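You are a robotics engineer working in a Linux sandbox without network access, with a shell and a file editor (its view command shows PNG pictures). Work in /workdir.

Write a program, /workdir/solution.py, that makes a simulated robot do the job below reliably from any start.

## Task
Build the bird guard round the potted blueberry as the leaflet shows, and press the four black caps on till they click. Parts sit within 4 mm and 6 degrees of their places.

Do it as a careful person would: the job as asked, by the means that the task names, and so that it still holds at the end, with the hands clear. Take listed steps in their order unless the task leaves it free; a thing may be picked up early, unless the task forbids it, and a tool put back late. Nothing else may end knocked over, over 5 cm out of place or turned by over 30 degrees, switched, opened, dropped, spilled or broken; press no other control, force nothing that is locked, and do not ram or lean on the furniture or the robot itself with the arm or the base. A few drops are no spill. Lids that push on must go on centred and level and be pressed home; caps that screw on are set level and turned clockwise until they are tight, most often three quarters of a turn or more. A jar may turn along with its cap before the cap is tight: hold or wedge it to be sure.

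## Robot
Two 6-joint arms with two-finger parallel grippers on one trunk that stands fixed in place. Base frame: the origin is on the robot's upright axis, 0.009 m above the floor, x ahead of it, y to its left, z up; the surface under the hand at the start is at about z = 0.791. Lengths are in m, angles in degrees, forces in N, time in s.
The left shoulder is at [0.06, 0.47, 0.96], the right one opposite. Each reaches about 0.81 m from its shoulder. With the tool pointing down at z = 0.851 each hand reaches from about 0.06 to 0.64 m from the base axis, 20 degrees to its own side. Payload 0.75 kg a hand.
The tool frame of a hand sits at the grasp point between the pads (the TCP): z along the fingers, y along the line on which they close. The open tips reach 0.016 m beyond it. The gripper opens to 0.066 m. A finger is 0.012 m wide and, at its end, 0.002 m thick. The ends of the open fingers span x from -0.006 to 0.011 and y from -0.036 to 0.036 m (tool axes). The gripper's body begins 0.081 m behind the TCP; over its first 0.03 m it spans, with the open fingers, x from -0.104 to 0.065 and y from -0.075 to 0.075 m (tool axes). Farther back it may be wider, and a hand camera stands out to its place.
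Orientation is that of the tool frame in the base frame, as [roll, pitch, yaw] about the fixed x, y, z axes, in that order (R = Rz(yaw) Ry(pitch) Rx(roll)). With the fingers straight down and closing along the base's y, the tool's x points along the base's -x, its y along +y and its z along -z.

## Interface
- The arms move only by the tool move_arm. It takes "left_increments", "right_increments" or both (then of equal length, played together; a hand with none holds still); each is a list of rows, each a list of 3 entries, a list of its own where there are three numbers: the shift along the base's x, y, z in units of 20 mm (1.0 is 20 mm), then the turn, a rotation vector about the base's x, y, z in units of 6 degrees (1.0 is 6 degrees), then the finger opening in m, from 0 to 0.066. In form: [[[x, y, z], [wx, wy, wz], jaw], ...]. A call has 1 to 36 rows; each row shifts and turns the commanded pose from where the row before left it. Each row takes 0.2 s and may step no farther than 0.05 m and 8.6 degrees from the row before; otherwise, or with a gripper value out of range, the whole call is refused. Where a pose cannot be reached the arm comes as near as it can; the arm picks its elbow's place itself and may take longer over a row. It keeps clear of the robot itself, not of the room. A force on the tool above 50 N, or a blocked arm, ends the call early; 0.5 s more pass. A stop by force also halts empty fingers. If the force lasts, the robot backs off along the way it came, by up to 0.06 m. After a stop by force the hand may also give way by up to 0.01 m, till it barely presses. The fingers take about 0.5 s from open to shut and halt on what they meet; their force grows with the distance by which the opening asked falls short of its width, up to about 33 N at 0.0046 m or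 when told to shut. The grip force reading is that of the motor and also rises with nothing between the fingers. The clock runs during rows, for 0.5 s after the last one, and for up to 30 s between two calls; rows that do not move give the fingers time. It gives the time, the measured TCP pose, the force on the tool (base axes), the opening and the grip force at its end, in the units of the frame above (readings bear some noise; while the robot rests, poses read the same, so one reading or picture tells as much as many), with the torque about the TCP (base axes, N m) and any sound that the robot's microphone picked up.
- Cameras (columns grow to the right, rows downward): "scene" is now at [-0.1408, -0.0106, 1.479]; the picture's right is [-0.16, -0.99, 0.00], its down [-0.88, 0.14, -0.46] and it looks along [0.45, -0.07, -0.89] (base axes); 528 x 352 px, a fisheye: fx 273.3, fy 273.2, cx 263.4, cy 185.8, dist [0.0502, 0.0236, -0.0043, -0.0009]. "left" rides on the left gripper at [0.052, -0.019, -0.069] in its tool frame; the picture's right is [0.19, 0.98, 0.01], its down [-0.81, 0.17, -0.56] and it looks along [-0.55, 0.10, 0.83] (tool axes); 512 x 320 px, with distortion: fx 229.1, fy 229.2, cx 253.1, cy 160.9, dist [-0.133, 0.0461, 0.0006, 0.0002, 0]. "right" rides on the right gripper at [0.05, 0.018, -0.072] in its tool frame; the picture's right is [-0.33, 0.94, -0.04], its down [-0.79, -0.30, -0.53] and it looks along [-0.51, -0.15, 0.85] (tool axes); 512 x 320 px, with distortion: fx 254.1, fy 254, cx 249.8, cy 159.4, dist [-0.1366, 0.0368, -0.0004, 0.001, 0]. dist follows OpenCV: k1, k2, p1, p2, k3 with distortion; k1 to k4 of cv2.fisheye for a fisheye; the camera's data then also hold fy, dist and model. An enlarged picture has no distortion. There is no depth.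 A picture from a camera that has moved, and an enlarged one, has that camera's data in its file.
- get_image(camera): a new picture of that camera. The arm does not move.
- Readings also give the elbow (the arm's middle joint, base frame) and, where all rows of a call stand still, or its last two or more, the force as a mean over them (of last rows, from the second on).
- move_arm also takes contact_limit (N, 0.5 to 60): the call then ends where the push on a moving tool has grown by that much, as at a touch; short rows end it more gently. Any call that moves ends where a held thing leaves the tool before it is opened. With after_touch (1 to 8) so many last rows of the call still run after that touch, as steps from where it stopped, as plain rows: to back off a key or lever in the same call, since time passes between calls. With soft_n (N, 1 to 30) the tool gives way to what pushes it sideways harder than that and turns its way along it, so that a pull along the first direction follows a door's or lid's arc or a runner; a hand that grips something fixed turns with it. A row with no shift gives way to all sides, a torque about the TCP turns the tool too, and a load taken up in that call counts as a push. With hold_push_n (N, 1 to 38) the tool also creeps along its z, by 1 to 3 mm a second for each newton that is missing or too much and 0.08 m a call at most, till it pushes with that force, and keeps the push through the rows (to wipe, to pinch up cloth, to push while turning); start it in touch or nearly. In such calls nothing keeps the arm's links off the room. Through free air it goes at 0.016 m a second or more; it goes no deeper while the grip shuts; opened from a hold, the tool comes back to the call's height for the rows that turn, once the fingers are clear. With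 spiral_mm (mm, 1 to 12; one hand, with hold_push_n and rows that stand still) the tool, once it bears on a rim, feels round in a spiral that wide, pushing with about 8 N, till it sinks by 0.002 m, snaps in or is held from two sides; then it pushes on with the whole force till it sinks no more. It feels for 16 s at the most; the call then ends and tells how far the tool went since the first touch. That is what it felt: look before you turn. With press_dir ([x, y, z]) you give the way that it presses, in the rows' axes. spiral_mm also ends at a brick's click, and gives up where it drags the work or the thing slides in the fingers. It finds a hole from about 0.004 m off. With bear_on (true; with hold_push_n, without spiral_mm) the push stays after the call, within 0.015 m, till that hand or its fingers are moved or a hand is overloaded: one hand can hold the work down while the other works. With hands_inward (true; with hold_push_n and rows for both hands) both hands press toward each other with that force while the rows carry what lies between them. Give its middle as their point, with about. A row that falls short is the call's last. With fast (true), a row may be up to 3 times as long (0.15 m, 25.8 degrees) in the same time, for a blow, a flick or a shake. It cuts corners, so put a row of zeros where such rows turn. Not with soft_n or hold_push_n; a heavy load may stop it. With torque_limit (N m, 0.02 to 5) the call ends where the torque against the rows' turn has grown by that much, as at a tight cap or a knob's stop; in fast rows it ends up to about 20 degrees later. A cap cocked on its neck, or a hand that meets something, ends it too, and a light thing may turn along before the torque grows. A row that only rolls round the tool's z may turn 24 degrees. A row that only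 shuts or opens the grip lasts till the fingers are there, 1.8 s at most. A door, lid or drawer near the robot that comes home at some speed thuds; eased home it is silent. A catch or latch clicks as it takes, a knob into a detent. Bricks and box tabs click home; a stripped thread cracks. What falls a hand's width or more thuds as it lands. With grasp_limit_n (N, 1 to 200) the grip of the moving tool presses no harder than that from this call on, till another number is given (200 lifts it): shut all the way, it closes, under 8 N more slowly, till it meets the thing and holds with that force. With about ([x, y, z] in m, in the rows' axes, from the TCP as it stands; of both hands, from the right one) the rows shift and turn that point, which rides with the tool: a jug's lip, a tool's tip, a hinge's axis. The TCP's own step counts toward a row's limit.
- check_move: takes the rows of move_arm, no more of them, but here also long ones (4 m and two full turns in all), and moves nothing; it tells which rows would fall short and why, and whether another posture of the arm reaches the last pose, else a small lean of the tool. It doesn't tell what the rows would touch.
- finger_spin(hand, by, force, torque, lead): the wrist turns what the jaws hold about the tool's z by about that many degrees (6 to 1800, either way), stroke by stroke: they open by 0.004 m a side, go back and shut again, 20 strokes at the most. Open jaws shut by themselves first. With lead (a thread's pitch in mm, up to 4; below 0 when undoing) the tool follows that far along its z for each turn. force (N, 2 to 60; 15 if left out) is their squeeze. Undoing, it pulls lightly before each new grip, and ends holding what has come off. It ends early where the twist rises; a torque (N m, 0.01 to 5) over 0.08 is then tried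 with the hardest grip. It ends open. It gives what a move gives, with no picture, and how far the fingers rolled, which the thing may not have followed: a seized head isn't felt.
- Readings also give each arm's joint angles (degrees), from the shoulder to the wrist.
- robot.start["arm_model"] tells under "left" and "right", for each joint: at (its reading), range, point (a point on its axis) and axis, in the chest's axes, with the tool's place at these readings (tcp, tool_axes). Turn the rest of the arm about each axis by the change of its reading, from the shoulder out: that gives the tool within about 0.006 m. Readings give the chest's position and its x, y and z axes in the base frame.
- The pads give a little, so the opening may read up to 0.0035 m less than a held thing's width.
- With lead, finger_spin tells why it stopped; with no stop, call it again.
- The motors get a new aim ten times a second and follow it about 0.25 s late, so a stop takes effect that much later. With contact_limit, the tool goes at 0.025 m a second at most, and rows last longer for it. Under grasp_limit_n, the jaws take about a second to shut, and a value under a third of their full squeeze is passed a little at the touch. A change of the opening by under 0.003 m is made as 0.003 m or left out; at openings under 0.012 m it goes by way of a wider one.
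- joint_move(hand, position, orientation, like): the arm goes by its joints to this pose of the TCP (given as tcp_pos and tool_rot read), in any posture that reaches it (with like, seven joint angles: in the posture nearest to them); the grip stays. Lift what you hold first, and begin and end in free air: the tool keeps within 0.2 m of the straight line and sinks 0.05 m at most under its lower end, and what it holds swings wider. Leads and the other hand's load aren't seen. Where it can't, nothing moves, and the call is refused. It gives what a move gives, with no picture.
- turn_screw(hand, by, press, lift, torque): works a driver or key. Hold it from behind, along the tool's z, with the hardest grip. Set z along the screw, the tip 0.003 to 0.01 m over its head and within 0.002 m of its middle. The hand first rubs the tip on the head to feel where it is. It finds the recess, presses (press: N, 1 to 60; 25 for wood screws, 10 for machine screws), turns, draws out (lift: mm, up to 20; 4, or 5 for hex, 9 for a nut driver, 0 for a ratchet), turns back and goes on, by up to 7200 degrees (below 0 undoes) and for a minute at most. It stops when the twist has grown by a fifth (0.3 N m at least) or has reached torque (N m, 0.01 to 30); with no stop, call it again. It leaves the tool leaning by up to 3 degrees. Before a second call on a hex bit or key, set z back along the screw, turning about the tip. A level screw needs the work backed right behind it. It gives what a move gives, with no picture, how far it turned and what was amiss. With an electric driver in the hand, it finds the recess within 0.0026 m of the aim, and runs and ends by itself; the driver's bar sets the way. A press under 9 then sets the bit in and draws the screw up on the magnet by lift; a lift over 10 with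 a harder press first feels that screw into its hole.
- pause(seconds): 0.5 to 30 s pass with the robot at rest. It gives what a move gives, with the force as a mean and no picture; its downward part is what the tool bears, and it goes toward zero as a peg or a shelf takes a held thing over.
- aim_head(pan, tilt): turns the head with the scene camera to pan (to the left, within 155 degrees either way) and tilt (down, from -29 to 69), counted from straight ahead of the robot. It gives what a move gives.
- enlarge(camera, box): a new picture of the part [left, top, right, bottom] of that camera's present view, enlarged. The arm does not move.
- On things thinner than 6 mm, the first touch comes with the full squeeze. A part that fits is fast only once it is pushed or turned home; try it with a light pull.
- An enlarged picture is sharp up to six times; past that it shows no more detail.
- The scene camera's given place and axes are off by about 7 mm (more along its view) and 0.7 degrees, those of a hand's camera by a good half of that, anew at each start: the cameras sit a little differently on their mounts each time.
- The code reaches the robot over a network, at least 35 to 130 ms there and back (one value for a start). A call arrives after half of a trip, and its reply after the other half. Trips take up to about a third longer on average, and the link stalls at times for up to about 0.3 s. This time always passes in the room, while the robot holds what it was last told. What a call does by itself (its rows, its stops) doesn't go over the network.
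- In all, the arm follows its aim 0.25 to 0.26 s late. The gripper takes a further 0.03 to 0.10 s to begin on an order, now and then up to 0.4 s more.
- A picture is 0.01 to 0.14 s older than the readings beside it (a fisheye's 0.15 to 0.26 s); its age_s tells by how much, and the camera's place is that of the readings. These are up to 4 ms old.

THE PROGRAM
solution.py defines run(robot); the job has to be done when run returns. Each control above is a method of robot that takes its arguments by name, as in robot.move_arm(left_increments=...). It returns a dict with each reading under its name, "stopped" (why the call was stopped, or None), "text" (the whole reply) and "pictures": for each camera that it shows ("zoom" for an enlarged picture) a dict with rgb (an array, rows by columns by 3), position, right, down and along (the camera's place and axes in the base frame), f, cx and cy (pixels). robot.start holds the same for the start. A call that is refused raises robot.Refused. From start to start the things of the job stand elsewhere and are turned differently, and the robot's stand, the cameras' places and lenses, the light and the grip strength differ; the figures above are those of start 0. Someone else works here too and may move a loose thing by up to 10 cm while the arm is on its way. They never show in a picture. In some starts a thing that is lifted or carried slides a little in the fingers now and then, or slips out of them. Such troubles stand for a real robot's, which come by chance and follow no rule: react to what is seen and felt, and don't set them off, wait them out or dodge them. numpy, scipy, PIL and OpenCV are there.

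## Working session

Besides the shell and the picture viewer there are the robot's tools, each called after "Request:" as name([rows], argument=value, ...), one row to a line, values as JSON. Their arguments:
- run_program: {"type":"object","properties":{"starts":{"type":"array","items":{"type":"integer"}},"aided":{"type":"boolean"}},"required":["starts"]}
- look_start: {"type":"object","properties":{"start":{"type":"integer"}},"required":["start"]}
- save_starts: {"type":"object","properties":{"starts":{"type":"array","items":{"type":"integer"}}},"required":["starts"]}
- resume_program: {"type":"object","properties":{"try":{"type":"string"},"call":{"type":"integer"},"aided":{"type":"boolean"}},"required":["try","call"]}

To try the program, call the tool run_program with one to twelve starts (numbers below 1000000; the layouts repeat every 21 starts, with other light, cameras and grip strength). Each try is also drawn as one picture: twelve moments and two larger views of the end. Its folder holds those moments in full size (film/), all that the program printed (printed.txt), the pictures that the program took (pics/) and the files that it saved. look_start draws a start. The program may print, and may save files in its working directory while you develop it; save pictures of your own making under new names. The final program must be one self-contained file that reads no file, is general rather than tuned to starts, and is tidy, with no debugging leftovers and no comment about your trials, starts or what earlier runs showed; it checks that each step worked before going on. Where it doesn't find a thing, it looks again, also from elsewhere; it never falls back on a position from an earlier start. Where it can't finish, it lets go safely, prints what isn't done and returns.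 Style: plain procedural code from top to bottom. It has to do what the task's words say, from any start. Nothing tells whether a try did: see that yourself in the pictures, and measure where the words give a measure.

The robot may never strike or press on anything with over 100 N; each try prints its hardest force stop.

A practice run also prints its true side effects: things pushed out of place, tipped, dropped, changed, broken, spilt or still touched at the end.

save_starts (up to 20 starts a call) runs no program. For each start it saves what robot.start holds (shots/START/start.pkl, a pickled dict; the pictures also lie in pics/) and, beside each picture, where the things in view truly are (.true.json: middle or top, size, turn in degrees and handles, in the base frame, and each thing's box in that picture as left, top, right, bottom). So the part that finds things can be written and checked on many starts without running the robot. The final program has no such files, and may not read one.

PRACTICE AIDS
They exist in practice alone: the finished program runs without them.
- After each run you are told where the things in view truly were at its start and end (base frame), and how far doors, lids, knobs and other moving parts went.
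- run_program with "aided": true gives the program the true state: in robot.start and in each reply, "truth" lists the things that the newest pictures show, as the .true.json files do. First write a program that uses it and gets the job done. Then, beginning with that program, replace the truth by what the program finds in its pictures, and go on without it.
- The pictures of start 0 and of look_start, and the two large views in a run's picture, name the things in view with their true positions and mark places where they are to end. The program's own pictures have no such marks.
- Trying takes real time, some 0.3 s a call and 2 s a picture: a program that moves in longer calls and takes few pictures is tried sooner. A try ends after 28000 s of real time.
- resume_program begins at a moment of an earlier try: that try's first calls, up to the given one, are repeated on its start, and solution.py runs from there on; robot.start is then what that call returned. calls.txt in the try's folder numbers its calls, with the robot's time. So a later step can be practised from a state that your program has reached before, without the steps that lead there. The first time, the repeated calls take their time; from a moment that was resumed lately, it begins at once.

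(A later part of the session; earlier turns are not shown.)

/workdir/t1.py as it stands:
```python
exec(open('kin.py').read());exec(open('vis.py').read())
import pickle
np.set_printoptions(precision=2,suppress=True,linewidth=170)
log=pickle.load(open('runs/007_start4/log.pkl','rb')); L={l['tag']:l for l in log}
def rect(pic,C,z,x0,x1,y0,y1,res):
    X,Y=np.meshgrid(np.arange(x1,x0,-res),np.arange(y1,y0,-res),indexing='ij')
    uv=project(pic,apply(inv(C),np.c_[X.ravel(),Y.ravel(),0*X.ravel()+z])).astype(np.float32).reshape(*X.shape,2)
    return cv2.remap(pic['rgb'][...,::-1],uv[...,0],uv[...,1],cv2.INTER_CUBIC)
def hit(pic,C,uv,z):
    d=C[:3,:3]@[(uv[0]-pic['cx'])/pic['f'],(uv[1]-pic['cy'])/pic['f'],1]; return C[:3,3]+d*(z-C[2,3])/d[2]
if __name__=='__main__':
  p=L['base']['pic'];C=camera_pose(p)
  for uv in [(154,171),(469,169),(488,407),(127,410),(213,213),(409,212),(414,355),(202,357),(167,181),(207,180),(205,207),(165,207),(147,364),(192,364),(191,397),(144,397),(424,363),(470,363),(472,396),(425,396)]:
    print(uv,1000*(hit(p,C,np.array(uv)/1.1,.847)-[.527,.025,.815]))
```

```bash
cd /workdir && cat t2.py && cat t7.py && cat exp4.py
```

```text
exec(open('t1.py').read().split("if __name__")[0])
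def base_model(d,step=0.005):
    o,pk,c,s,H,F,r0,r1,rh=d
    E=[square(0,0,H,o,step),square(0,0,H,pk,step),square(0,0,0,o,step),square(0,0,F,pk,step),circle(0,0,F+rh,r0,40),circle(0,0,F+rh,r1,40),circle(0,0,F,r0,40)]
    S=[]
    for i in range(4):
        R=pose(Rz(90*i),[0,0,0]); q=apply(R,[c,c,0])
        E+=[square(q[0],q[1],H,s,step*.6),line(apply(R,[o,o,0]),apply(R,[o,o,H]),step),line(apply(R,[pk,pk,F]),apply(R,[pk,pk,H]),step)]
        S+=[solid(apply(R,corners([pk,-o,0],[o,o,H])))]
    for i in range(12):
        S+=[solid([Rz(30*i+a)@[r,0,z] for a in (0,30) for r in (r0*1.04,r1) for z in (0,F+rh)])]
    S+=[solid(corners([-o,-o,0],[o,o,F]))]
    return dict(edges=np.vstack(E),solids=S)
def fingers(w):
    return dict(edges=np.zeros((0,6)),grow=0.003,solids=[solid([(x,s*(w/2+y),z) for x,y,z in [(-.006,0,.016),(.011,0,.016),(-.006,.003,.016),(.011,.003,.016),(-.03,0,-.05),(.032,0,-.05),(-.03,.03,-.05),(.032,.03,-.05),(-.03,0.01,-.08),(.032,0.01,-.08),(-.03,.05,-.08),(.032,.05,-.08)]]) for s in (1,-1)])
def coarse(pic,C,things,ang=7):
    img=cv2.GaussianBlur(np.log(prepare(pic)),(0,0),1.5*pic['f']/250); gx=cv2.Sobel(img,-1,1,0)/8;gy=cv2.Sobel(img,-1,0,1)/8
    S=samples(pic,C,things); W=np.vstack([apply(things[i][1],P) for i,P,_,_ in S]); n=np.vstack([s[3] for s in S]); best=[]
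    if len(W)<60: return None
    g=np.radians(np.arange(-ang,ang+.1,0.7))
    for a in g:
      for b in g:
        for c in np.radians([-4,-2,0,2,4]):
          D=C@pose(rot([a,b,c]),[0,0,0]); uv=project(pic,apply(inv(D),W)).astype(np.float32)
          v=cv2.remap(gx,uv[:,:1],uv[:,1:],1)[:,0]*n[:,:1]+cv2.remap(gy,uv[:,:1],uv[:,1:],1)[:,0]*n[:,1:]
          best.append((np.minimum(np.linalg.norm(v,axis=1),0.08).mean(),D))
    return max(best,key=lambda b:b[0])[1]
D0=np.array([90.7,54.5,70.6,11.6,32,6,31,37.5,6])/1000
B=shift(.527,.025,.815)
if __name__=='__main__':
  p=L['base']['pic'];C=camera_pose(p);C[:3,3]+=[.006,.007,0]
  M0=base_model(D0)
  x,info=fit([p],lambda x:[(C,[(M0,nudge(B,x),1)])],[.01]*3+[.02]*3); print(x*1000,info)
  ims=[overlay(p,C,[(M0,nudge(B,x),1)],2)[250:890,:1024]]
  for l in log:
    h=l['cam']
    if h not in SIDE: continue
    p=l['pic'];C=camera_pose(p);T=read(l['state'],h);X=inv(T)@C;Fg=fingers(l['state'][h+'_gripper_width'])
    C1=coarse(p,C,[(M0,B,1),(Fg,T,0)])
    if C1 is None: continue
    sc=lambda x:[(nudge(C1,x),[(M0,B,1),(Fg,nudge(C1,x)@inv(X),0)])]
    x,info=fit([p],sc,[.01]*3+[.04]*3,(6,4,3,2,2))
    T1=nudge(C1,x)@inv(X)
    print(l['tag'],'%.2f %d'%(info['share'],info['n']),'dp',1000*(T1-T)[:3,3],'dr',np.degrees(rv(T1[:3,:3]@T[:3,:3].T)),'tool',np.degrees(rv(T[:3,:3].T@T1[:3,:3])),joints(l['state'],h).round(),(1000*info['sd'][:3]).round(1))
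    if l['tag'] in('left1','left3','left5','right1','right3'): ims.append(overlay(p,*sc(x)[0]))
  cv2.imwrite('v/a.png',cv2.resize(np.vstack([np.hstack(ims[i:i+2]) for i in (0,2,4)]),None,fx=.75,fy=.75,interpolation=cv2.INTER_AREA))
exec(open('t6.py').read().rsplit("if __name__",1)[0])
L1={l['tag']:l for l in pickle.load(open('runs/007_start4/log.pkl','rb'))}
for l in L1.values(): l['cam']='scene'
def lathe(prof,n=16): return solid([(r*np.cos(a),r*np.sin(a),z) for r,z in prof for a in np.arange(n)*2*np.pi/n])
def ln(a,b,n): return line(a,b,np.linalg.norm(np.subtract(a,b))/n)
def sq(x,y,z,h,n): return square(x,y,z,h,2*h/n)
def four(E): return np.vstack([np.hstack([E[:,:3]@Rz(90*i).T,E[:,3:]@Rz(90*i).T]) for i in range(4)])
def post(d):
    h,g,m,S,ch,r,r2,z1,z2=d
    E=[ln((h,h,.025),(h,h,S),30),ln((h,g,.025),(h,g,S-ch),30),ln((g,h,.025),(g,h,S-ch),30),sq((h+m)/2,(h+m)/2,S,(h-m)/2,3),ln((h,g,S-ch),(h,m,S),2),ln((g,h,S-ch),(m,h,S),2)]
    return dict(edges=np.vstack([four(np.vstack(E)),circle(0,0,z2,r2,10)]),cones=[(r,S,r,z1,8),(r,z1,r2,z2,3)],solids=[solid(corners([-h,-h,0],[h,h,S])),lathe([(r,S),(r,z1),(r2,z2)])])
def cap(d):
    r,z0,R,z1,r2,z2,H,rh=d
    return dict(edges=np.vstack([circle(0,0,0,r,24),circle(0,0,z0,r,24),circle(0,0,z1,R,24)]),cones=[(r,0,r,z0,8),(r,z0,R,z1,2),(R,z1,r2,z2,4),(r2,z2,0,H,4)],solids=[lathe([(r,0),(r,z0)]),lathe([(r,z0),(R,z1),(r2,z2),(0,H)])])
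def saucer(d):
    r,R,H,Ri,ri,F=d
    return dict(edges=np.vstack([circle(0,0,0,r,40),circle(0,0,H,R,40),circle(0,0,H,Ri,40),circle(0,0,F,ri,40)]),solids=[solid([Rz(18*i+a)@[rr,0,z] for a in(0,18) for rr,z in((r,0),(R,H),(Ri*1.015,H),(ri*1.015,F))]) for i in range(20)]+[lathe([(r,0),(r,F)])])
def pot(d):
    r,r1,z1,R,H,Ri=d
    return dict(edges=np.vstack([circle(0,0,0,r,40),circle(0,0,H,R,40),circle(0,0,H,Ri,40),circle(0,0,z1,R,40)]),cones=[(r,0,r1,z1,12),(R,z1,R,H,3)],solids=[lathe([(r,0),(r1,z1)],32),lathe([(R,z1),(R,H)],32)])
def roof(d):
    o,t,c_,rh,w0,w1,rb,H,ri=d
    return dict(edges=np.vstack([sq(0,0,0,o,25),sq(0,0,t,o,25),four(np.vstack([circle(c_,c_,t,rh,14),sq((w0+w1)/2,(w0+w1)/2,t,(w1-w0)/2,6)])),circle(0,0,H,rb,20),circle(0,0,H,ri,12)]),cones=[(rb,t,rb,H,8)],solids=[solid(corners([-o,-o,0],[o,o,t])),lathe([(rb,t),(rb,H)])])
def scarer(d):
    r,H,rh,hh,ri=d
    return dict(edges=np.vstack([circle(0,0,H,r,12),circle(0,0,0,rh,20),circle(0,0,hh,rh,20),circle(0,0,hh,ri,12)]),cones=[(r,hh,r,.05,12),(rh,0,rh,hh,6)],solids=[lathe([(r,0),(r,H)]),lathe([(rh,0),(rh,hh)])])
def panel(d):
    w,t,H,b,b2=d
    E=[ln((s*t,y0,z0),(s*t,y1,z1),20) for s in(1,-1) for y0,z0,y1,z1 in [(w,0,w,H),(-w,0,-w,H),(-w,H,w,H),(w-b,.02,w-b,H-b2),(b-w,.02,b-w,H-b2),(b-w,H-b2,w-b,H-b2)]]
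    return dict(edges=np.vstack(E),solids=[solid(corners([-t,-w,0],[t,w,H]))])
def fitdims(fn,d,ls,T,sig,reaches=(12,8,5,3,2,2)):
    d=np.array(d)/1000;nd=len(d);x=np.r_[d,np.zeros(6+3*len(ls))];x0=x.copy();sg=np.r_[[.003]*nd,sig,[.004]*3*len(ls)];Cs=[cam(l) for l in ls]
    def geo(x,v):
        M=fn(x[:nd]);U=nudge(T,x[nd:nd+6]);C=nudge(Cs[v],np.r_[0,0,0,x[nd+6+3*v:nd+9+3*v]])
        return M,U,C,np.vstack([M['edges'],limbs(M.get('cones',[]),apply(inv(U),C[:3,3]))])[:,:3]
    for it,reach in enumerate(reaches):
        obs=[]
        for v,l in enumerate(ls):
            M,U,C,E=geo(x,v);(i,P,uv,n),=samples(l['pic'],C,[(M,U,1)]);off,g=peaks(l['pic'],uv,n,reach if l['cam']!='scene' else min(reach,4));k=g>.015
            obs.append(([np.abs(E-a).sum(1).argmin() for a in P[k]],(uv+n*off[:,None])[k],n[k]))
        def res(x):
            o=[]
            for v,(idx,t,n) in enumerate(obs): M,U,C,E=geo(x,v);o.append(((project(ls[v]['pic'],apply(inv(C)@U,E[idx]))-t)*n).sum(1))
            return np.concatenate(o)
        r=res(x);J=np.array([(res(x+1e-3*s*e)-r)/1e-3 for s,e in zip(sg,np.eye(len(x)))]).T;dd=np.zeros(len(x))
        if it<1: J[:,:nd]=0
        for cc in np.geomspace(reach/1.5,max(.5,reach/6),8):
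            w=1/(1+((r+J@dd)/cc)**2)**2;dd=-np.linalg.solve(J.T@(J*w[:,None])+np.eye(len(x)),J.T@(w*r)+(x-x0)/sg)
        x=x+dd*sg
    print(fn.__name__,(x[:nd]*1000/1.0086).round(1),'pose',nudge(T,x[nd:nd+6])[:3,3]*1000,np.degrees(x[nd+3:nd+6]),'share',(np.abs(r+J@dd)<1).mean().round(2))
    out=[]
    for v,l in enumerate(ls):
        M,U,C,E=geo(x,v);im=overlay(l['pic'],C,[(M,U,1)],2,1.5);uv=2*samples(l['pic'],C,[(M,U,1)])[0][2];a=np.maximum(uv.min(0)-25,0).astype(int);b=(uv.max(0)+25).astype(int);im=im[a[1]:b[1],a[0]:b[0]];f=400/max(im.shape);out.append(cv2.resize(im,None,fx=f,fy=f,interpolation=cv2.INTER_AREA))
    return out
if __name__=='__main__':
  flat=[.002,.002,.0003,.002,.002,.01];ims=[]
  ims+=fitdims(post,[11.3,2.8,4.7,171,4,4,2.3,186,191],[L['posttop'],L['posttop2'],L1['p0']],shift(.388,.339,.815),[.002,.002,.0001,.004,.004,.02])[:2]
  ims+=fitdims(saucer,[29,34.3,18,32.3,27.5,3],[L['saucer'],L1['sau']],shift(.39,-.113,.815),flat)
  ims+=fitdims(pot,[22,26,47,27,56,25],[L['pot'],L1['pot']],shift(.39,-.222,.815),flat)
  ims+=fitdims(roof,[85,5,70.6,6.3,8.5,52,10,32,4.7],[L['roof'],L['pot'],L1['roof']],shift(.542,-.221,.815),flat)[:1]
  ims+=fitdims(scarer,[3.6,70,10.5,20,4.7],[L['scarer'],L1['sca']],shift(.56,-.097,.815),flat)
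  ims+=fitdims(panel,[64.8,2,142,9,9],[L['pantop'],L1['pan']],pose(Ry(-1),[.458,.222,.815]),[.002,.002,.0003,.002,.02,.02])
  R=Rz(85)@Ry(84)
  ims+=fitdims(cap,[10.5,15,12.8,19,9,27,32,4],[L['cap']],pose(R,np.array([.43,.387,.8145])-.016*R[:,2]),[.002,.002,.0002,.03,.03,.1])
  cv2.imwrite('v/a.png',tile(ims,4))
OFF={'left':np.array([.53,.15,-.38,-1.64,.02,6.62]),'right':np.array([-.37,-.71,.69,2.1,-2.4,.84])}
def qof(h,T): return [q for q in ik(h,T) if q[4]>0][0]
def toread(h,T): return fk(h,qof(h,T)-OFF[h])
def fix(h,T,n=2):
    for i in range(n):
        M=read(st['r'],h);W=toread(h,T); path(h,[pose(W[:3,:3]@M[:3,:3].T@cmd[h][:3,:3],cmd[h][:3,3]+W[:3,3]-M[:3,3])],quiet=True)
    print('fix',1000*(read(st['r'],h)-W)[:3,3])
def rel(h,d,**kw): return path(h,[shift(*d)@cmd[h]],**kw)
def run(robot):
    begin(robot)
    for h in SIDE: path(h,[pose(tool(0,0),[0.3,0.5*SIDE[h],1.1])])
    robot.aim_head(pan=0,tilt=45); wide('wide','scene')
    h='right'
    jm(h,pose(tool(25,55),[.47,-.04,1.05]))
    q0=st['q'+h].copy(); print(q0)
    for j in (1,2):
        o=[];q=st['q'+h].copy();qa=qof(h,read(st['r'],h))
        for d in [.2]*14+[0]*3+[-.2]*16+[0]*3+[.2]*12:
            q[j]+=d; jq(h,q,quiet=True); o.append((qof(h,read(st['r'],h))-qa)[j])
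        print(j,np.array(o))
    # scarer
    T=pose(tool(40,35),[.5608,-.0964,.815+.068])
    jm(h,toread(h,shift(0,0,.06)@T)); fix(h,shift(0,0,.03)@T,1); fix(h,T,2); zoom('sc0','scene',[.56,-.097,.87])
    r=rel(h,[0,0,0],jaw=0,grasp_limit_n=4); print(r['right_gripper_force']); print(tr(zoom('sc1','scene',[.56,-.097,.87]),'scarer'))
    rel(h,[0,0,.06],step=.005); print(tr(zoom('sc2','scene',[.56,-.097,.9]),'scarer'))
    h='left'
    v=unit(np.array([.3,.05,1.1])-st['sc']['position']); z=unit(np.cross([0,0,-1],v)); 
    for tag,R,w in [('gy',np.array([np.cross(v,z),v,z]).T,.02),('gx',np.array([v,np.cross(z,v),z]).T,.03)]:
        T=pose(R,np.array([.3,.05,1.1])+.05*z)
        if jm(h,toread(h,T),w): zoom(tag,'scene',T[:3,3]-.07*T[:3,2],60)
    T=pose(tool(0,45),[.3897,.3386,.815+.15])
    jm(h,toread(h,shift(-.04,0,.1)@T),.05); fix(h,T@shift(0,0,-.05),2); fix(h,T,2);zoom('po0','scene',[.39,.34,.93])
    r=rel(h,[0,0,0],jaw=0); print(r['left_gripper_force']);print(tr(zoom('po1','scene',[.39,.34,.93]),'grooved'))
    rel(h,[0,0,.07],step=.005); print(tr(zoom('po2','scene',[.39,.34,.93]),'grooved'))
    rel(h,[-.06,0,0]);rel(h,[0,-.1,.02]);print(tr(zoom('po3','scene',[.33,.24,.9],25),'grooved')); wide('po3w','left')
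    save()
```

```bash
cd /workdir && ls runs runs/010_start4 runs/010_start4/pics start0/pics && cat t4.py t5.py t6.py t1.py
```

```text
runs:
002_start1
003_start0
004_start0
007_start4
008_start4
009_start4
010_start4

runs/010_start4:
calls.txt
film
film.png
pics
printed.txt
solution.py

runs/010_start4/pics:
000_left.json
000_left.png
000_right.json
000_right.png
000_scene.json
000_scene.png
005_scene.json
005_scene.png
122_zoom.json
122_zoom.png
124_zoom.json
124_zoom.png
127_zoom.json
127_zoom.png
130_zoom.json
130_zoom.png

start0/pics:
000_left.json
000_left.png
000_right.json
000_right.png
000_scene.json
000_scene.png
exec(open('t2.py').read().rsplit("if __name__",1)[0])
from scipy.optimize import least_squares
log=pickle.load(open('runs/009_start4/log.pkl','rb'));L={l['tag']:l for l in log}
D0=np.array([90.7,54.5,70.6,11.8,32,6,32,39.5,6])/1000
M0=base_model(D0);V=[]
for l in log:
    if l['tag'] not in('cal','base'): continue
    h=l['cam'];p=l['pic'];C=camera_pose(p)
    if h=='scene': C1=C.copy();C1[:3,3]+=[.006,.007,0];Fg=dict(solids=[]);X=np.eye(4)
    else: T=read(l['state'],h);X=inv(T)@C;Fg=fingers(.066); C1=coarse(p,C,[(M0,B,1),(Fg,T,0)])
    if C1 is None: continue
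    x,info=fit([p],lambda x:[(nudge(C1,x),[(M0,B,1),(Fg,nudge(C1,x)@inv(X),0)])],[.02]*3+[.06]*3,(10,6,4,3,2,2))
    V.append([l,nudge(C1,x),Fg,X]); print(h,round(info['share'],2),info['n'],end='; ')
# dims by residual regression
for it in range(3):
    M0=base_model(D0); dE=[(base_model(D0+1e-7*e)['edges'][:,:3]-M0['edges'][:,:3])/1e-7 for e in np.eye(9)]; dE=np.array(dE)
    obs=[]
    for l,C,Fg,X in V:
        (i,P,uv,n),=samples(l['pic'],C,[(M0,B,1),(Fg,C@inv(X),0)]); off,g=peaks(l['pic'],uv,n,3); k=g>0.03
        idx=[np.abs(M0['edges'][:,:3]-a).sum(1).argmin() for a in P[k]]
        obs.append((P[k],dE[:,idx],(uv+n*off[:,None])[k],n[k]))
    def res(x):
        return np.concatenate([((project(v[0]['pic'],apply(inv(nudge(v[1],x[9+6*i:15+6*i]))@B,P+np.tensordot(x[:9],d,1)))-t)*n).sum(1) for i,(v,(P,d,t,n)) in enumerate(zip(V,obs))]+[x[2:3]*1e7])
    s=least_squares(res,np.zeros(9+6*len(V)),loss='soft_l1',f_scale=.3,x_scale=1e-3)
    D0=D0+s.x[:9]
    for i,v in enumerate(V): v[1]=nudge(v[1],s.x[9+6*i:15+6*i])
    print(D0*1000, D0*70/D0[2],np.median(np.abs(s.fun)))
J=s.jac; Hs=[(J.T@J)[9+6*i:15+6*i,9+6*i:15+6*i] for i in range(len(V))]
pickle.dump([(v[0]['cam'],v[0]['state'],camera_pose(v[0]['pic']),v[1],H) for v,H in zip(V,Hs)],open('cal4.pkl','wb'))
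exec(open('kin.py').read());exec(open('vis.py').read())
import pickle
from scipy.optimize import least_squares
np.set_printoptions(precision=2,suppress=True,linewidth=170)
def torques(h,q):
    s=-SIDE[h]; p0=np.zeros(3); R1=Rz(s*q[0])@Ry(q[1]); p1=R1@[.06,0,.3]; R2=R1@Ry(q[2]-90); p2=p1+R2@[.3,0,0]; R3=R2@Rx(s*q[3]); R4=R3@Ry(q[4]); R=R4@Rx(s*q[5])@E
    m=[(.8,R1@[.02,0,.2]),(.73,p1+R2@[.19,0,0]),(.72,p2+R@[-.02,0,.095])]
    ax=[(np.array([0,0,1.]),p0,0),(R1[:,1],p0,0),(R2[:,1],p1,1),(s*R2[:,0],p2,2),(R3[:,1],p2,2),(s*R4[:,0],p2,2)]
    return np.array([sum(a@np.cross(c-p,[0,0,-9.81*k]) for k,c in m[i:]) for a,p,i in ax])
def qread(st,h):
    q=joints(st,h);Q=ik(h,read(st,h)); return min(Q,key=lambda a:np.abs(a-q).sum())
if __name__=='__main__':
  D=pickle.load(open('cal4.pkl','rb'))
  c=D[0];print('scene err',1000*(c[3]-c[2])[:3,3],np.degrees(rv(c[3][:3,:3]@c[2][:3,:3].T)))
  D=[(h,qread(st,h),inv(read(st,h))@C,Ct,H) for h,st,C,Ct,H in D[1:]]
  B0=np.array([.527,.025,.815])
  for name,sc,sb in(('offset',1e-6,1e-6),('flex',1,1e-6),('lash',1e-6,1),('both',1,1)):
    sig=np.r_[[1,1,1,3,3,4],np.array([.01,.2,.3,1.5,1.5,3])*sc,np.array([.01,.3,.3,.5,.5,.5])*sb,[.003]*3,[.005]*3]
    sig=np.r_[sig,sig,[.0004]*3,.003,.005]
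    def errs(x):
        x=x*sig;out=[]
        for h,q,X,Ct,H in D:
            y=x[:24] if h=='left' else x[24:48]; t=torques(h,q)
            C=fk(h,q+y[:6]+y[6:12]*t+y[12:18]*np.tanh(t/.02))@nudge(X,y[18:])
            Rw=rot([0,0,x[52]]);C=pose(Rw@C[:3,:3],B0+Rw@(C[:3,3]-B0-x[48:51])*(1+x[51]))
            out.append(np.r_[(C-Ct)[:3,3],rv(C[:3,:3]@Ct[:3,:3].T)])
        return out
    Ws=[np.linalg.cholesky(np.linalg.inv(np.linalg.inv(d[4])+np.diag([.0004]*3+[.002]*3)**2)).T for d in D]
    s=least_squares(lambda x:np.concatenate([W@e for W,e in zip(Ws,errs(x))]+[x]),np.zeros(53))
    e=np.array(errs(s.x)); print(name,s.cost,'rms mm',1000*e[:,:3].std(0),'deg',np.degrees(e[:,3:].std(0)))
    x=s.x*sig
    for y in (x[:24],x[24:48]): print('   ',y[:6],y[6:12],y[12:18],1000*y[18:21],np.degrees(y[21:]))
  pickle.dump(x,open('calx4.pkl','wb'));print(x[48:]*1000)
exec(open('t5.py').read().split("if __name__")[0])
log=pickle.load(open('runs/009_start4/log.pkl','rb'));L={l['tag']:l for l in log}
x=pickle.load(open('calx4.pkl','rb'));B0=np.array([.527,.025,.815]);c=pickle.load(open('cal4.pkl','rb'))[0]
def toW(C):
    Rw=rot([0,0,x[52]]);return pose(Rw@C[:3,:3],B0+Rw@(C[:3,3]-B0-x[48:51])*(1+x[51]))
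def hand(st,h):
    y=x[:24] if h=='left' else x[24:48];q=qread(st,h); t=torques(h,q)
    return fk(h,q+y[:6]+y[6:12]*t+y[12:18]*np.tanh(t/.02))
def cam(l):
    h=l['cam']
    if h=='scene': return c[3]
    y=x[:24] if h=='left' else x[24:48]
    return toW(hand(l['state'],h)@nudge(inv(read(l['state'],h))@camera_pose(l['pic']),y[18:]))
def ortho(l,T,u0,u1,v0,v1,res,grid=10,gain=1.6):
    "picture resampled on the plane spanned by T's x (right) and y (up); mm"
    U,V=np.meshgrid(np.arange(u0,u1,res),np.arange(v1,v0,-res))
    uv=project(l['pic'],apply(inv(cam(l))@T,np.c_[U.ravel(),V.ravel(),0*U.ravel()]/1000)).astype(np.float32).reshape(*U.shape,2)
    im=cv2.remap(l['pic']['rgb'][...,::-1].copy(),uv[...,0],uv[...,1],cv2.INTER_CUBIC); im=(255*(im/255.)**(1/gain)).astype(np.uint8); o=im.copy()
    for u in range(int(np.ceil(u0/grid))*grid,u1,grid): a=int(round((u-u0)/res)); cv2.line(o,(a,0),(a,9999),(0,255,255)); cv2.putText(im,str(u),(a+1,10),0,.33,(0,0,255));cv2.putText(o,str(u),(a+1,10),0,.33,(0,0,255))
    for v in range(int(np.ceil(v0/grid))*grid,v1,grid): a=int(round((v1-v)/res)); cv2.line(o,(0,a),(9999,a),(0,255,255)); cv2.putText(im,str(v),(1,a-1),0,.33,(0,0,255));cv2.putText(o,str(v),(1,a-1),0,.33,(0,0,255))
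    return cv2.addWeighted(im,.75,o,.25,0)
def tile(ims,cols):
    H=max(i.shape[0] for i in ims);W=max(i.shape[1] for i in ims);rows=[]
    for r in range(0,len(ims),cols):
        row=np.zeros((max(i.shape[0] for i in ims[r:r+cols]),W*cols,3),np.uint8)
        for k,i in enumerate(ims[r:r+cols]): row[:i.shape[0],k*W:k*W+i.shape[1]]=i
        rows.append(row)
    return np.vstack(rows)
if __name__=='__main__':
  print(list(L))
  cv2.imwrite('v/a.png',tile([(255*(L[t]['pic']['rgb'][::-1,::-1,::-1]/255.)**.7).astype(np.uint8) for t in ['posttop','posttop2','cap','pantop','cap2','scarer','roof','saucer','pot'] if t in L],3))
  ims=[]
  for t,kind,off in [('grip1','xz',-.01),('grip2','yz',0),('grip3','yz',0),('grip4','yz',0)]:
    T=toW(hand(L[t]['state'],'left')); e=apply(inv(T),c[3][:3,3]); print(t,e)
    P=pose(np.array([[0,0,1],[1,0,0],[0,1,0.]]).T,[0,np.sign(e[1])*.01,0]) if kind=='xz' else pose(np.array([[0,0,1],[0,1,0],[-1,0,0.]]).T,[0,0,0])
    ims.append(ortho(L[t],T@P,-240,30,-120,90,.33,gain=2.2))
  cv2.imwrite('v/b.png',tile(ims,2))
exec(open('kin.py').read());exec(open('vis.py').read())
import pickle
np.set_printoptions(precision=2,suppress=True,linewidth=170)
log=pickle.load(open('runs/007_start4/log.pkl','rb')); L={l['tag']:l for l in log}
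def rect(pic,C,z,x0,x1,y0,y1,res):
    X,Y=np.meshgrid(np.arange(x1,x0,-res),np.arange(y1,y0,-res),indexing='ij')
    uv=project(pic,apply(inv(C),np.c_[X.ravel(),Y.ravel(),0*X.ravel()+z])).astype(np.float32).reshape(*X.shape,2)
    return cv2.remap(pic['rgb'][...,::-1],uv[...,0],uv[...,1],cv2.INTER_CUBIC)
def hit(pic,C,uv,z):
    d=C[:3,:3]@[(uv[0]-pic['cx'])/pic['f'],(uv[1]-pic['cy'])/pic['f'],1]; return C[:3,3]+d*(z-C[2,3])/d[2]
if __name__=='__main__':
  p=L['base']['pic'];C=camera_pose(p)
  for uv in [(154,171),(469,169),(488,407),(127,410),(213,213),(409,212),(414,355),(202,357),(167,181),(207,180),(205,207),(165,207),(147,364),(192,364),(191,397),(144,397),(424,363),(470,363),(472,396),(425,396)]:
    print(uv,1000*(hit(p,C,np.array(uv)/1.1,.847)-[.527,.025,.815]))
```

View /workdir/start0/pics/000_scene.png

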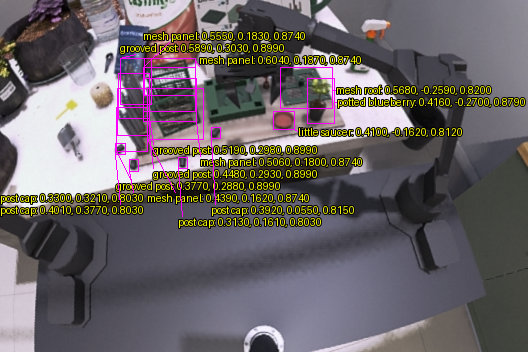

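```bash
cd /workdir && cat mont.py | head -30; P=runs/010_start4/pics; ./mont.py v/a.png 3 1 $P/005_scene.png $P/124_zoom.png $P/130_zoom.png; ls runs/007_start4/pics runs/004_start0/pics runs/003_start0/pics | grep png | tr '\n' ' '; python3 -c "
import pickle
for n in ('007','008','009'):
    print(n,[(l['tag'],l.get('cam')) for l in pickle.load(open(f'runs/{n}_start4/log.pkl','rb')) if l['tag']!='move'])"
```

```text
#!/usr/bin/env python3
import sys,cv2,numpy as np,os
out=sys.argv[1]; cols=int(sys.argv[2]); sc=float(sys.argv[3]); fs=sys.argv[4:]
ims=[]
for f in fs:
    im=cv2.imread(f)
    if sc!=1: im=cv2.resize(im,None,fx=sc,fy=sc,interpolation=cv2.INTER_AREA if sc<1 else cv2.INTER_CUBIC)
    cv2.putText(im,os.path.basename(f)[:-4],(3,14),0,0.45,(0,255,255),1); ims.append(im)
H=max(i.shape[0] for i in ims);W=max(i.shape[1] for i in ims)
rows=[]
for r in range(0,len(ims),cols):
    h=max(i.shape[0] for i in ims[r:r+cols]); row=np.zeros((h,W*cols,3),np.uint8)
    for k,i in enumerate(ims[r:r+cols]): row[:i.shape[0],k*W:k*W+i.shape[1]]=i
    rows.append(row)
cv2.imwrite(out,np.vstack(rows))
000_left.png 000_right.png 000_scene.png 003_scene.png 004_zoom.png 005_zoom.png 006_zoom.png 007_zoom.png 000_left.png 000_right.png 000_scene.png 004_scene.png 005_zoom.png 006_zoom.png 007_zoom.png 008_zoom.png 009_zoom.png 010_zoom.png 011_zoom.png 012_zoom.png 013_zoom.png 000_left.png 000_right.png 000_scene.png 005_scene.png 006_zoom.png 007_zoom.png 008_zoom.png 009_zoom.png 010_zoom.png 011_zoom.png 012_zoom.png 013_zoom.png 014_zoom.png 015_zoom.png 017_left.png 019_zoom.png 021_left.png 022_zoom.png 024_left.png 025_zoom.png 028_left.png 029_zoom.png 032_left.png 033_zoom.png 035_left.png 036_zoom.png 039_left.png 040_zoom.png 042_left.png 043_zoom.png 046_left.png 047_zoom.png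 051_left.png 052_zoom.png 057_left.png 058_zoom.png 062_left.png 063_zoom.png 065_left.png 066_zoom.png 070_left.png 071_zoom.png 076_right.png 077_zoom.png 080_right.png 081_zoom.png 083_right.png 084_zoom.png 087_right.png 088_zoom.png 091_right.png 092_zoom.png 094_right.png 095_zoom.png 098_right.png 099_zoom.png 101_right.png 102_zoom.png 104_right.png 105_zoom.png 109_right.png 110_zoom.png 114_right.png 115_zoom.png 117_right.png 118_zoom.png 121_right.png 122_zoom.png 124_right.png 125_zoom.png 007 [('wide', 'scene'), ('base', 'zoom'), ('p0', 'zoom'), ('p1', 'zoom'), ('p3', 'zoom'), ('pan', 'zoom'), ('sau', 'zoom'), ('pot', 'zoom'), ('roof', 'zoom'), ('sca', 'zoom'), ('cap', 'zoom'), ('left0', 'left'), ('left0s', 'zoom'), ('left1', 'left'), ('left1s', 'zoom'), ('left2', 'left'), ('left2s', 'zoom'), ('left3', 'left'), ('left3s', 'zoom'), ('left4', 'left'), ('left4s', 'zoom'), ('left5', 'left'), ('left5s', 'zoom'), ('left6', 'left'), ('left6s', 'zoom'), ('left7', 'left'), ('left7s', 'zoom'), ('left8', 'left'), ('left8s', 'zoom'), ('left9', 'left'), ('left9s', 'zoom'), ('left10', 'left'), ('left10s', 'zoom'), ('left11', 'left'), ('left11s', 'zoom'), ('left12', 'left'), ('left12s', 'zoom'), ('left13', 'left'), ('left13s', 'zoom'), ('right0', 'right'), ('right0s', 'zoom'), ('right1', 'right'), ('right1s', 'zoom'), ('right2', 'right'), ('right2s', 'zoom'), ('right3', 'right'), ('right3s', 'zoom'), ('right4', 'right'), ('right4s', 'zoom'), ('right5', 'right'), ('right5s', 'zoom'), ('right6', 'right'), ('right6s', 'zoom'), ('right7', 'right'), ('right7s', 'zoom'), ('right8', 'right'), ('right8s', 'zoom'), ('right9', 'right'), ('right9s', 'zoom'), ('right10', 'right'), ('right10s', 'zoom'), ('right11', 'right'), ('right11s', 'zoom'), ('right12', 'right'), ('right12s', 'zoom'),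 ('right13', 'right'), ('right13s', 'zoom')]
008 [('wide', 'scene'), ('push0', 'scene'), ('push2', 'scene'), ('push4', 'scene'), ('push6', 'scene'), ('push8', 'scene'), ('base2', 'scene'), ('id0', 'right'), ('id0', 'right'), ('id0', 'right'), ('id0', 'right'), ('id0', 'right'), ('id0', 'right'), ('id0', 'right'), ('id0', 'right'), ('id0', 'right'), ('id3', 'right'), ('id3', 'right'), ('id3', 'right'), ('id3', 'right'), ('id3', 'right'), ('id3', 'right'), ('id3', 'right'), ('id3', 'right'), ('id3', 'right'), ('id4', 'right'), ('id4', 'right'), ('id4', 'right'), ('id4', 'right'), ('id4', 'right'), ('id4', 'right'), ('id4', 'right'), ('id4', 'right'), ('id4', 'right'), ('id5', 'right'), ('id5', 'right'), ('id5', 'right'), ('id5', 'right'), ('id5', 'right'), ('id5', 'right'), ('id5', 'right'), ('id5', 'right'), ('id5', 'right')]
009 [('wide', 'scene'), ('base', 'scene'), ('cal', 'left'), ('cal', 'left'), ('cal', 'left'), ('cal', 'left'), ('cal', 'left'), ('cal', 'left'), ('cal', 'left'), ('cal', 'left'), ('cal', 'left'), ('cal', 'left'), ('posttopw', 'left'), ('posttop', 'left'), ('posttop2w', 'left'), ('posttop2', 'left'), ('capw', 'left'), ('cap', 'left'), ('pantopw', 'left'), ('pantop', 'left'), ('cap2w', 'left'), ('cap2', 'left'), ('cal', 'right'), ('cal', 'right'), ('cal', 'right'), ('cal', 'right'), ('cal', 'right'), ('cal', 'right'), ('cal', 'right'), ('scarerw', 'right'), ('scarer', 'right'), ('roofw', 'right'), ('roof', 'right'), ('saucerw', 'right'), ('saucer', 'right'), ('potw', 'right'), ('pot', 'right'), ('grip0', 'scene'), ('grip1', 'scene'), ('grip2', 'scene'), ('grip3', 'scene'), ('grip4', 'scene'), ('arm', 'scene')]
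```

View /workdir/v/a.png

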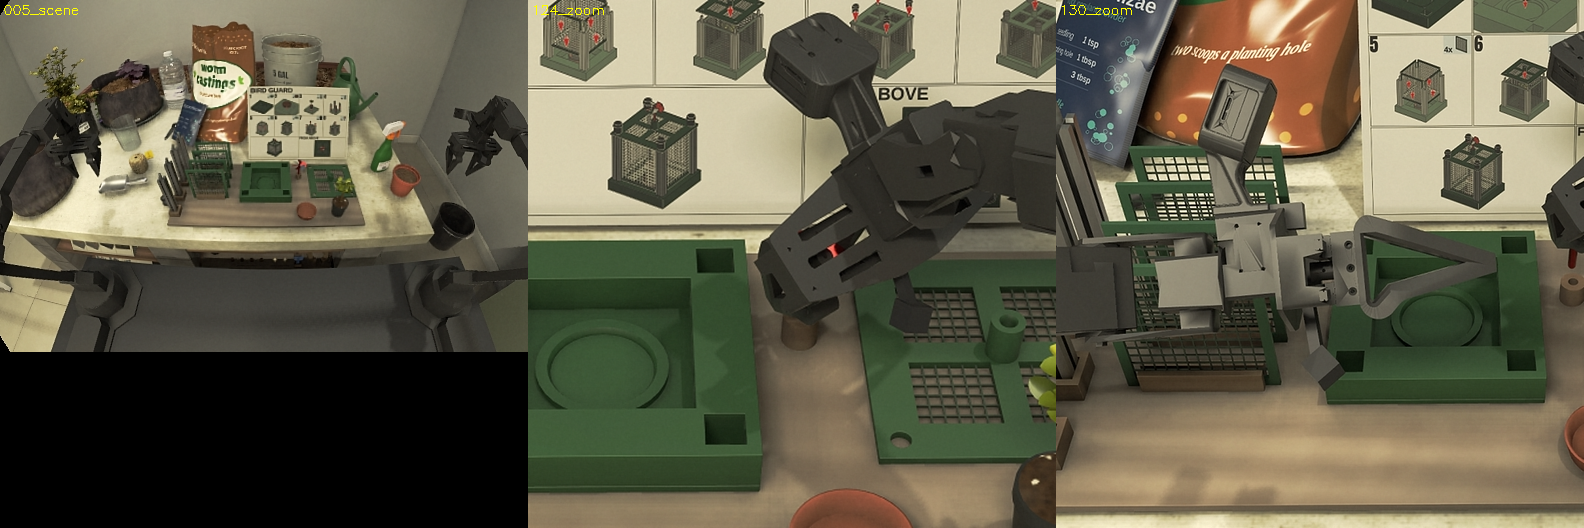

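```bash
cd /workdir && P=runs/003_start0/pics; ./mont.py v/a.png 2 1.3 $P/004_zoom.png $P/005_zoom.png $P/006_zoom.png $P/007_zoom.png;  P=runs/007_start4/pics; ./mont.py v/b.png 3 1 $P/00[6-9]_zoom.png $P/01[0-5]_zoom.png
```

```text
(no output)
```

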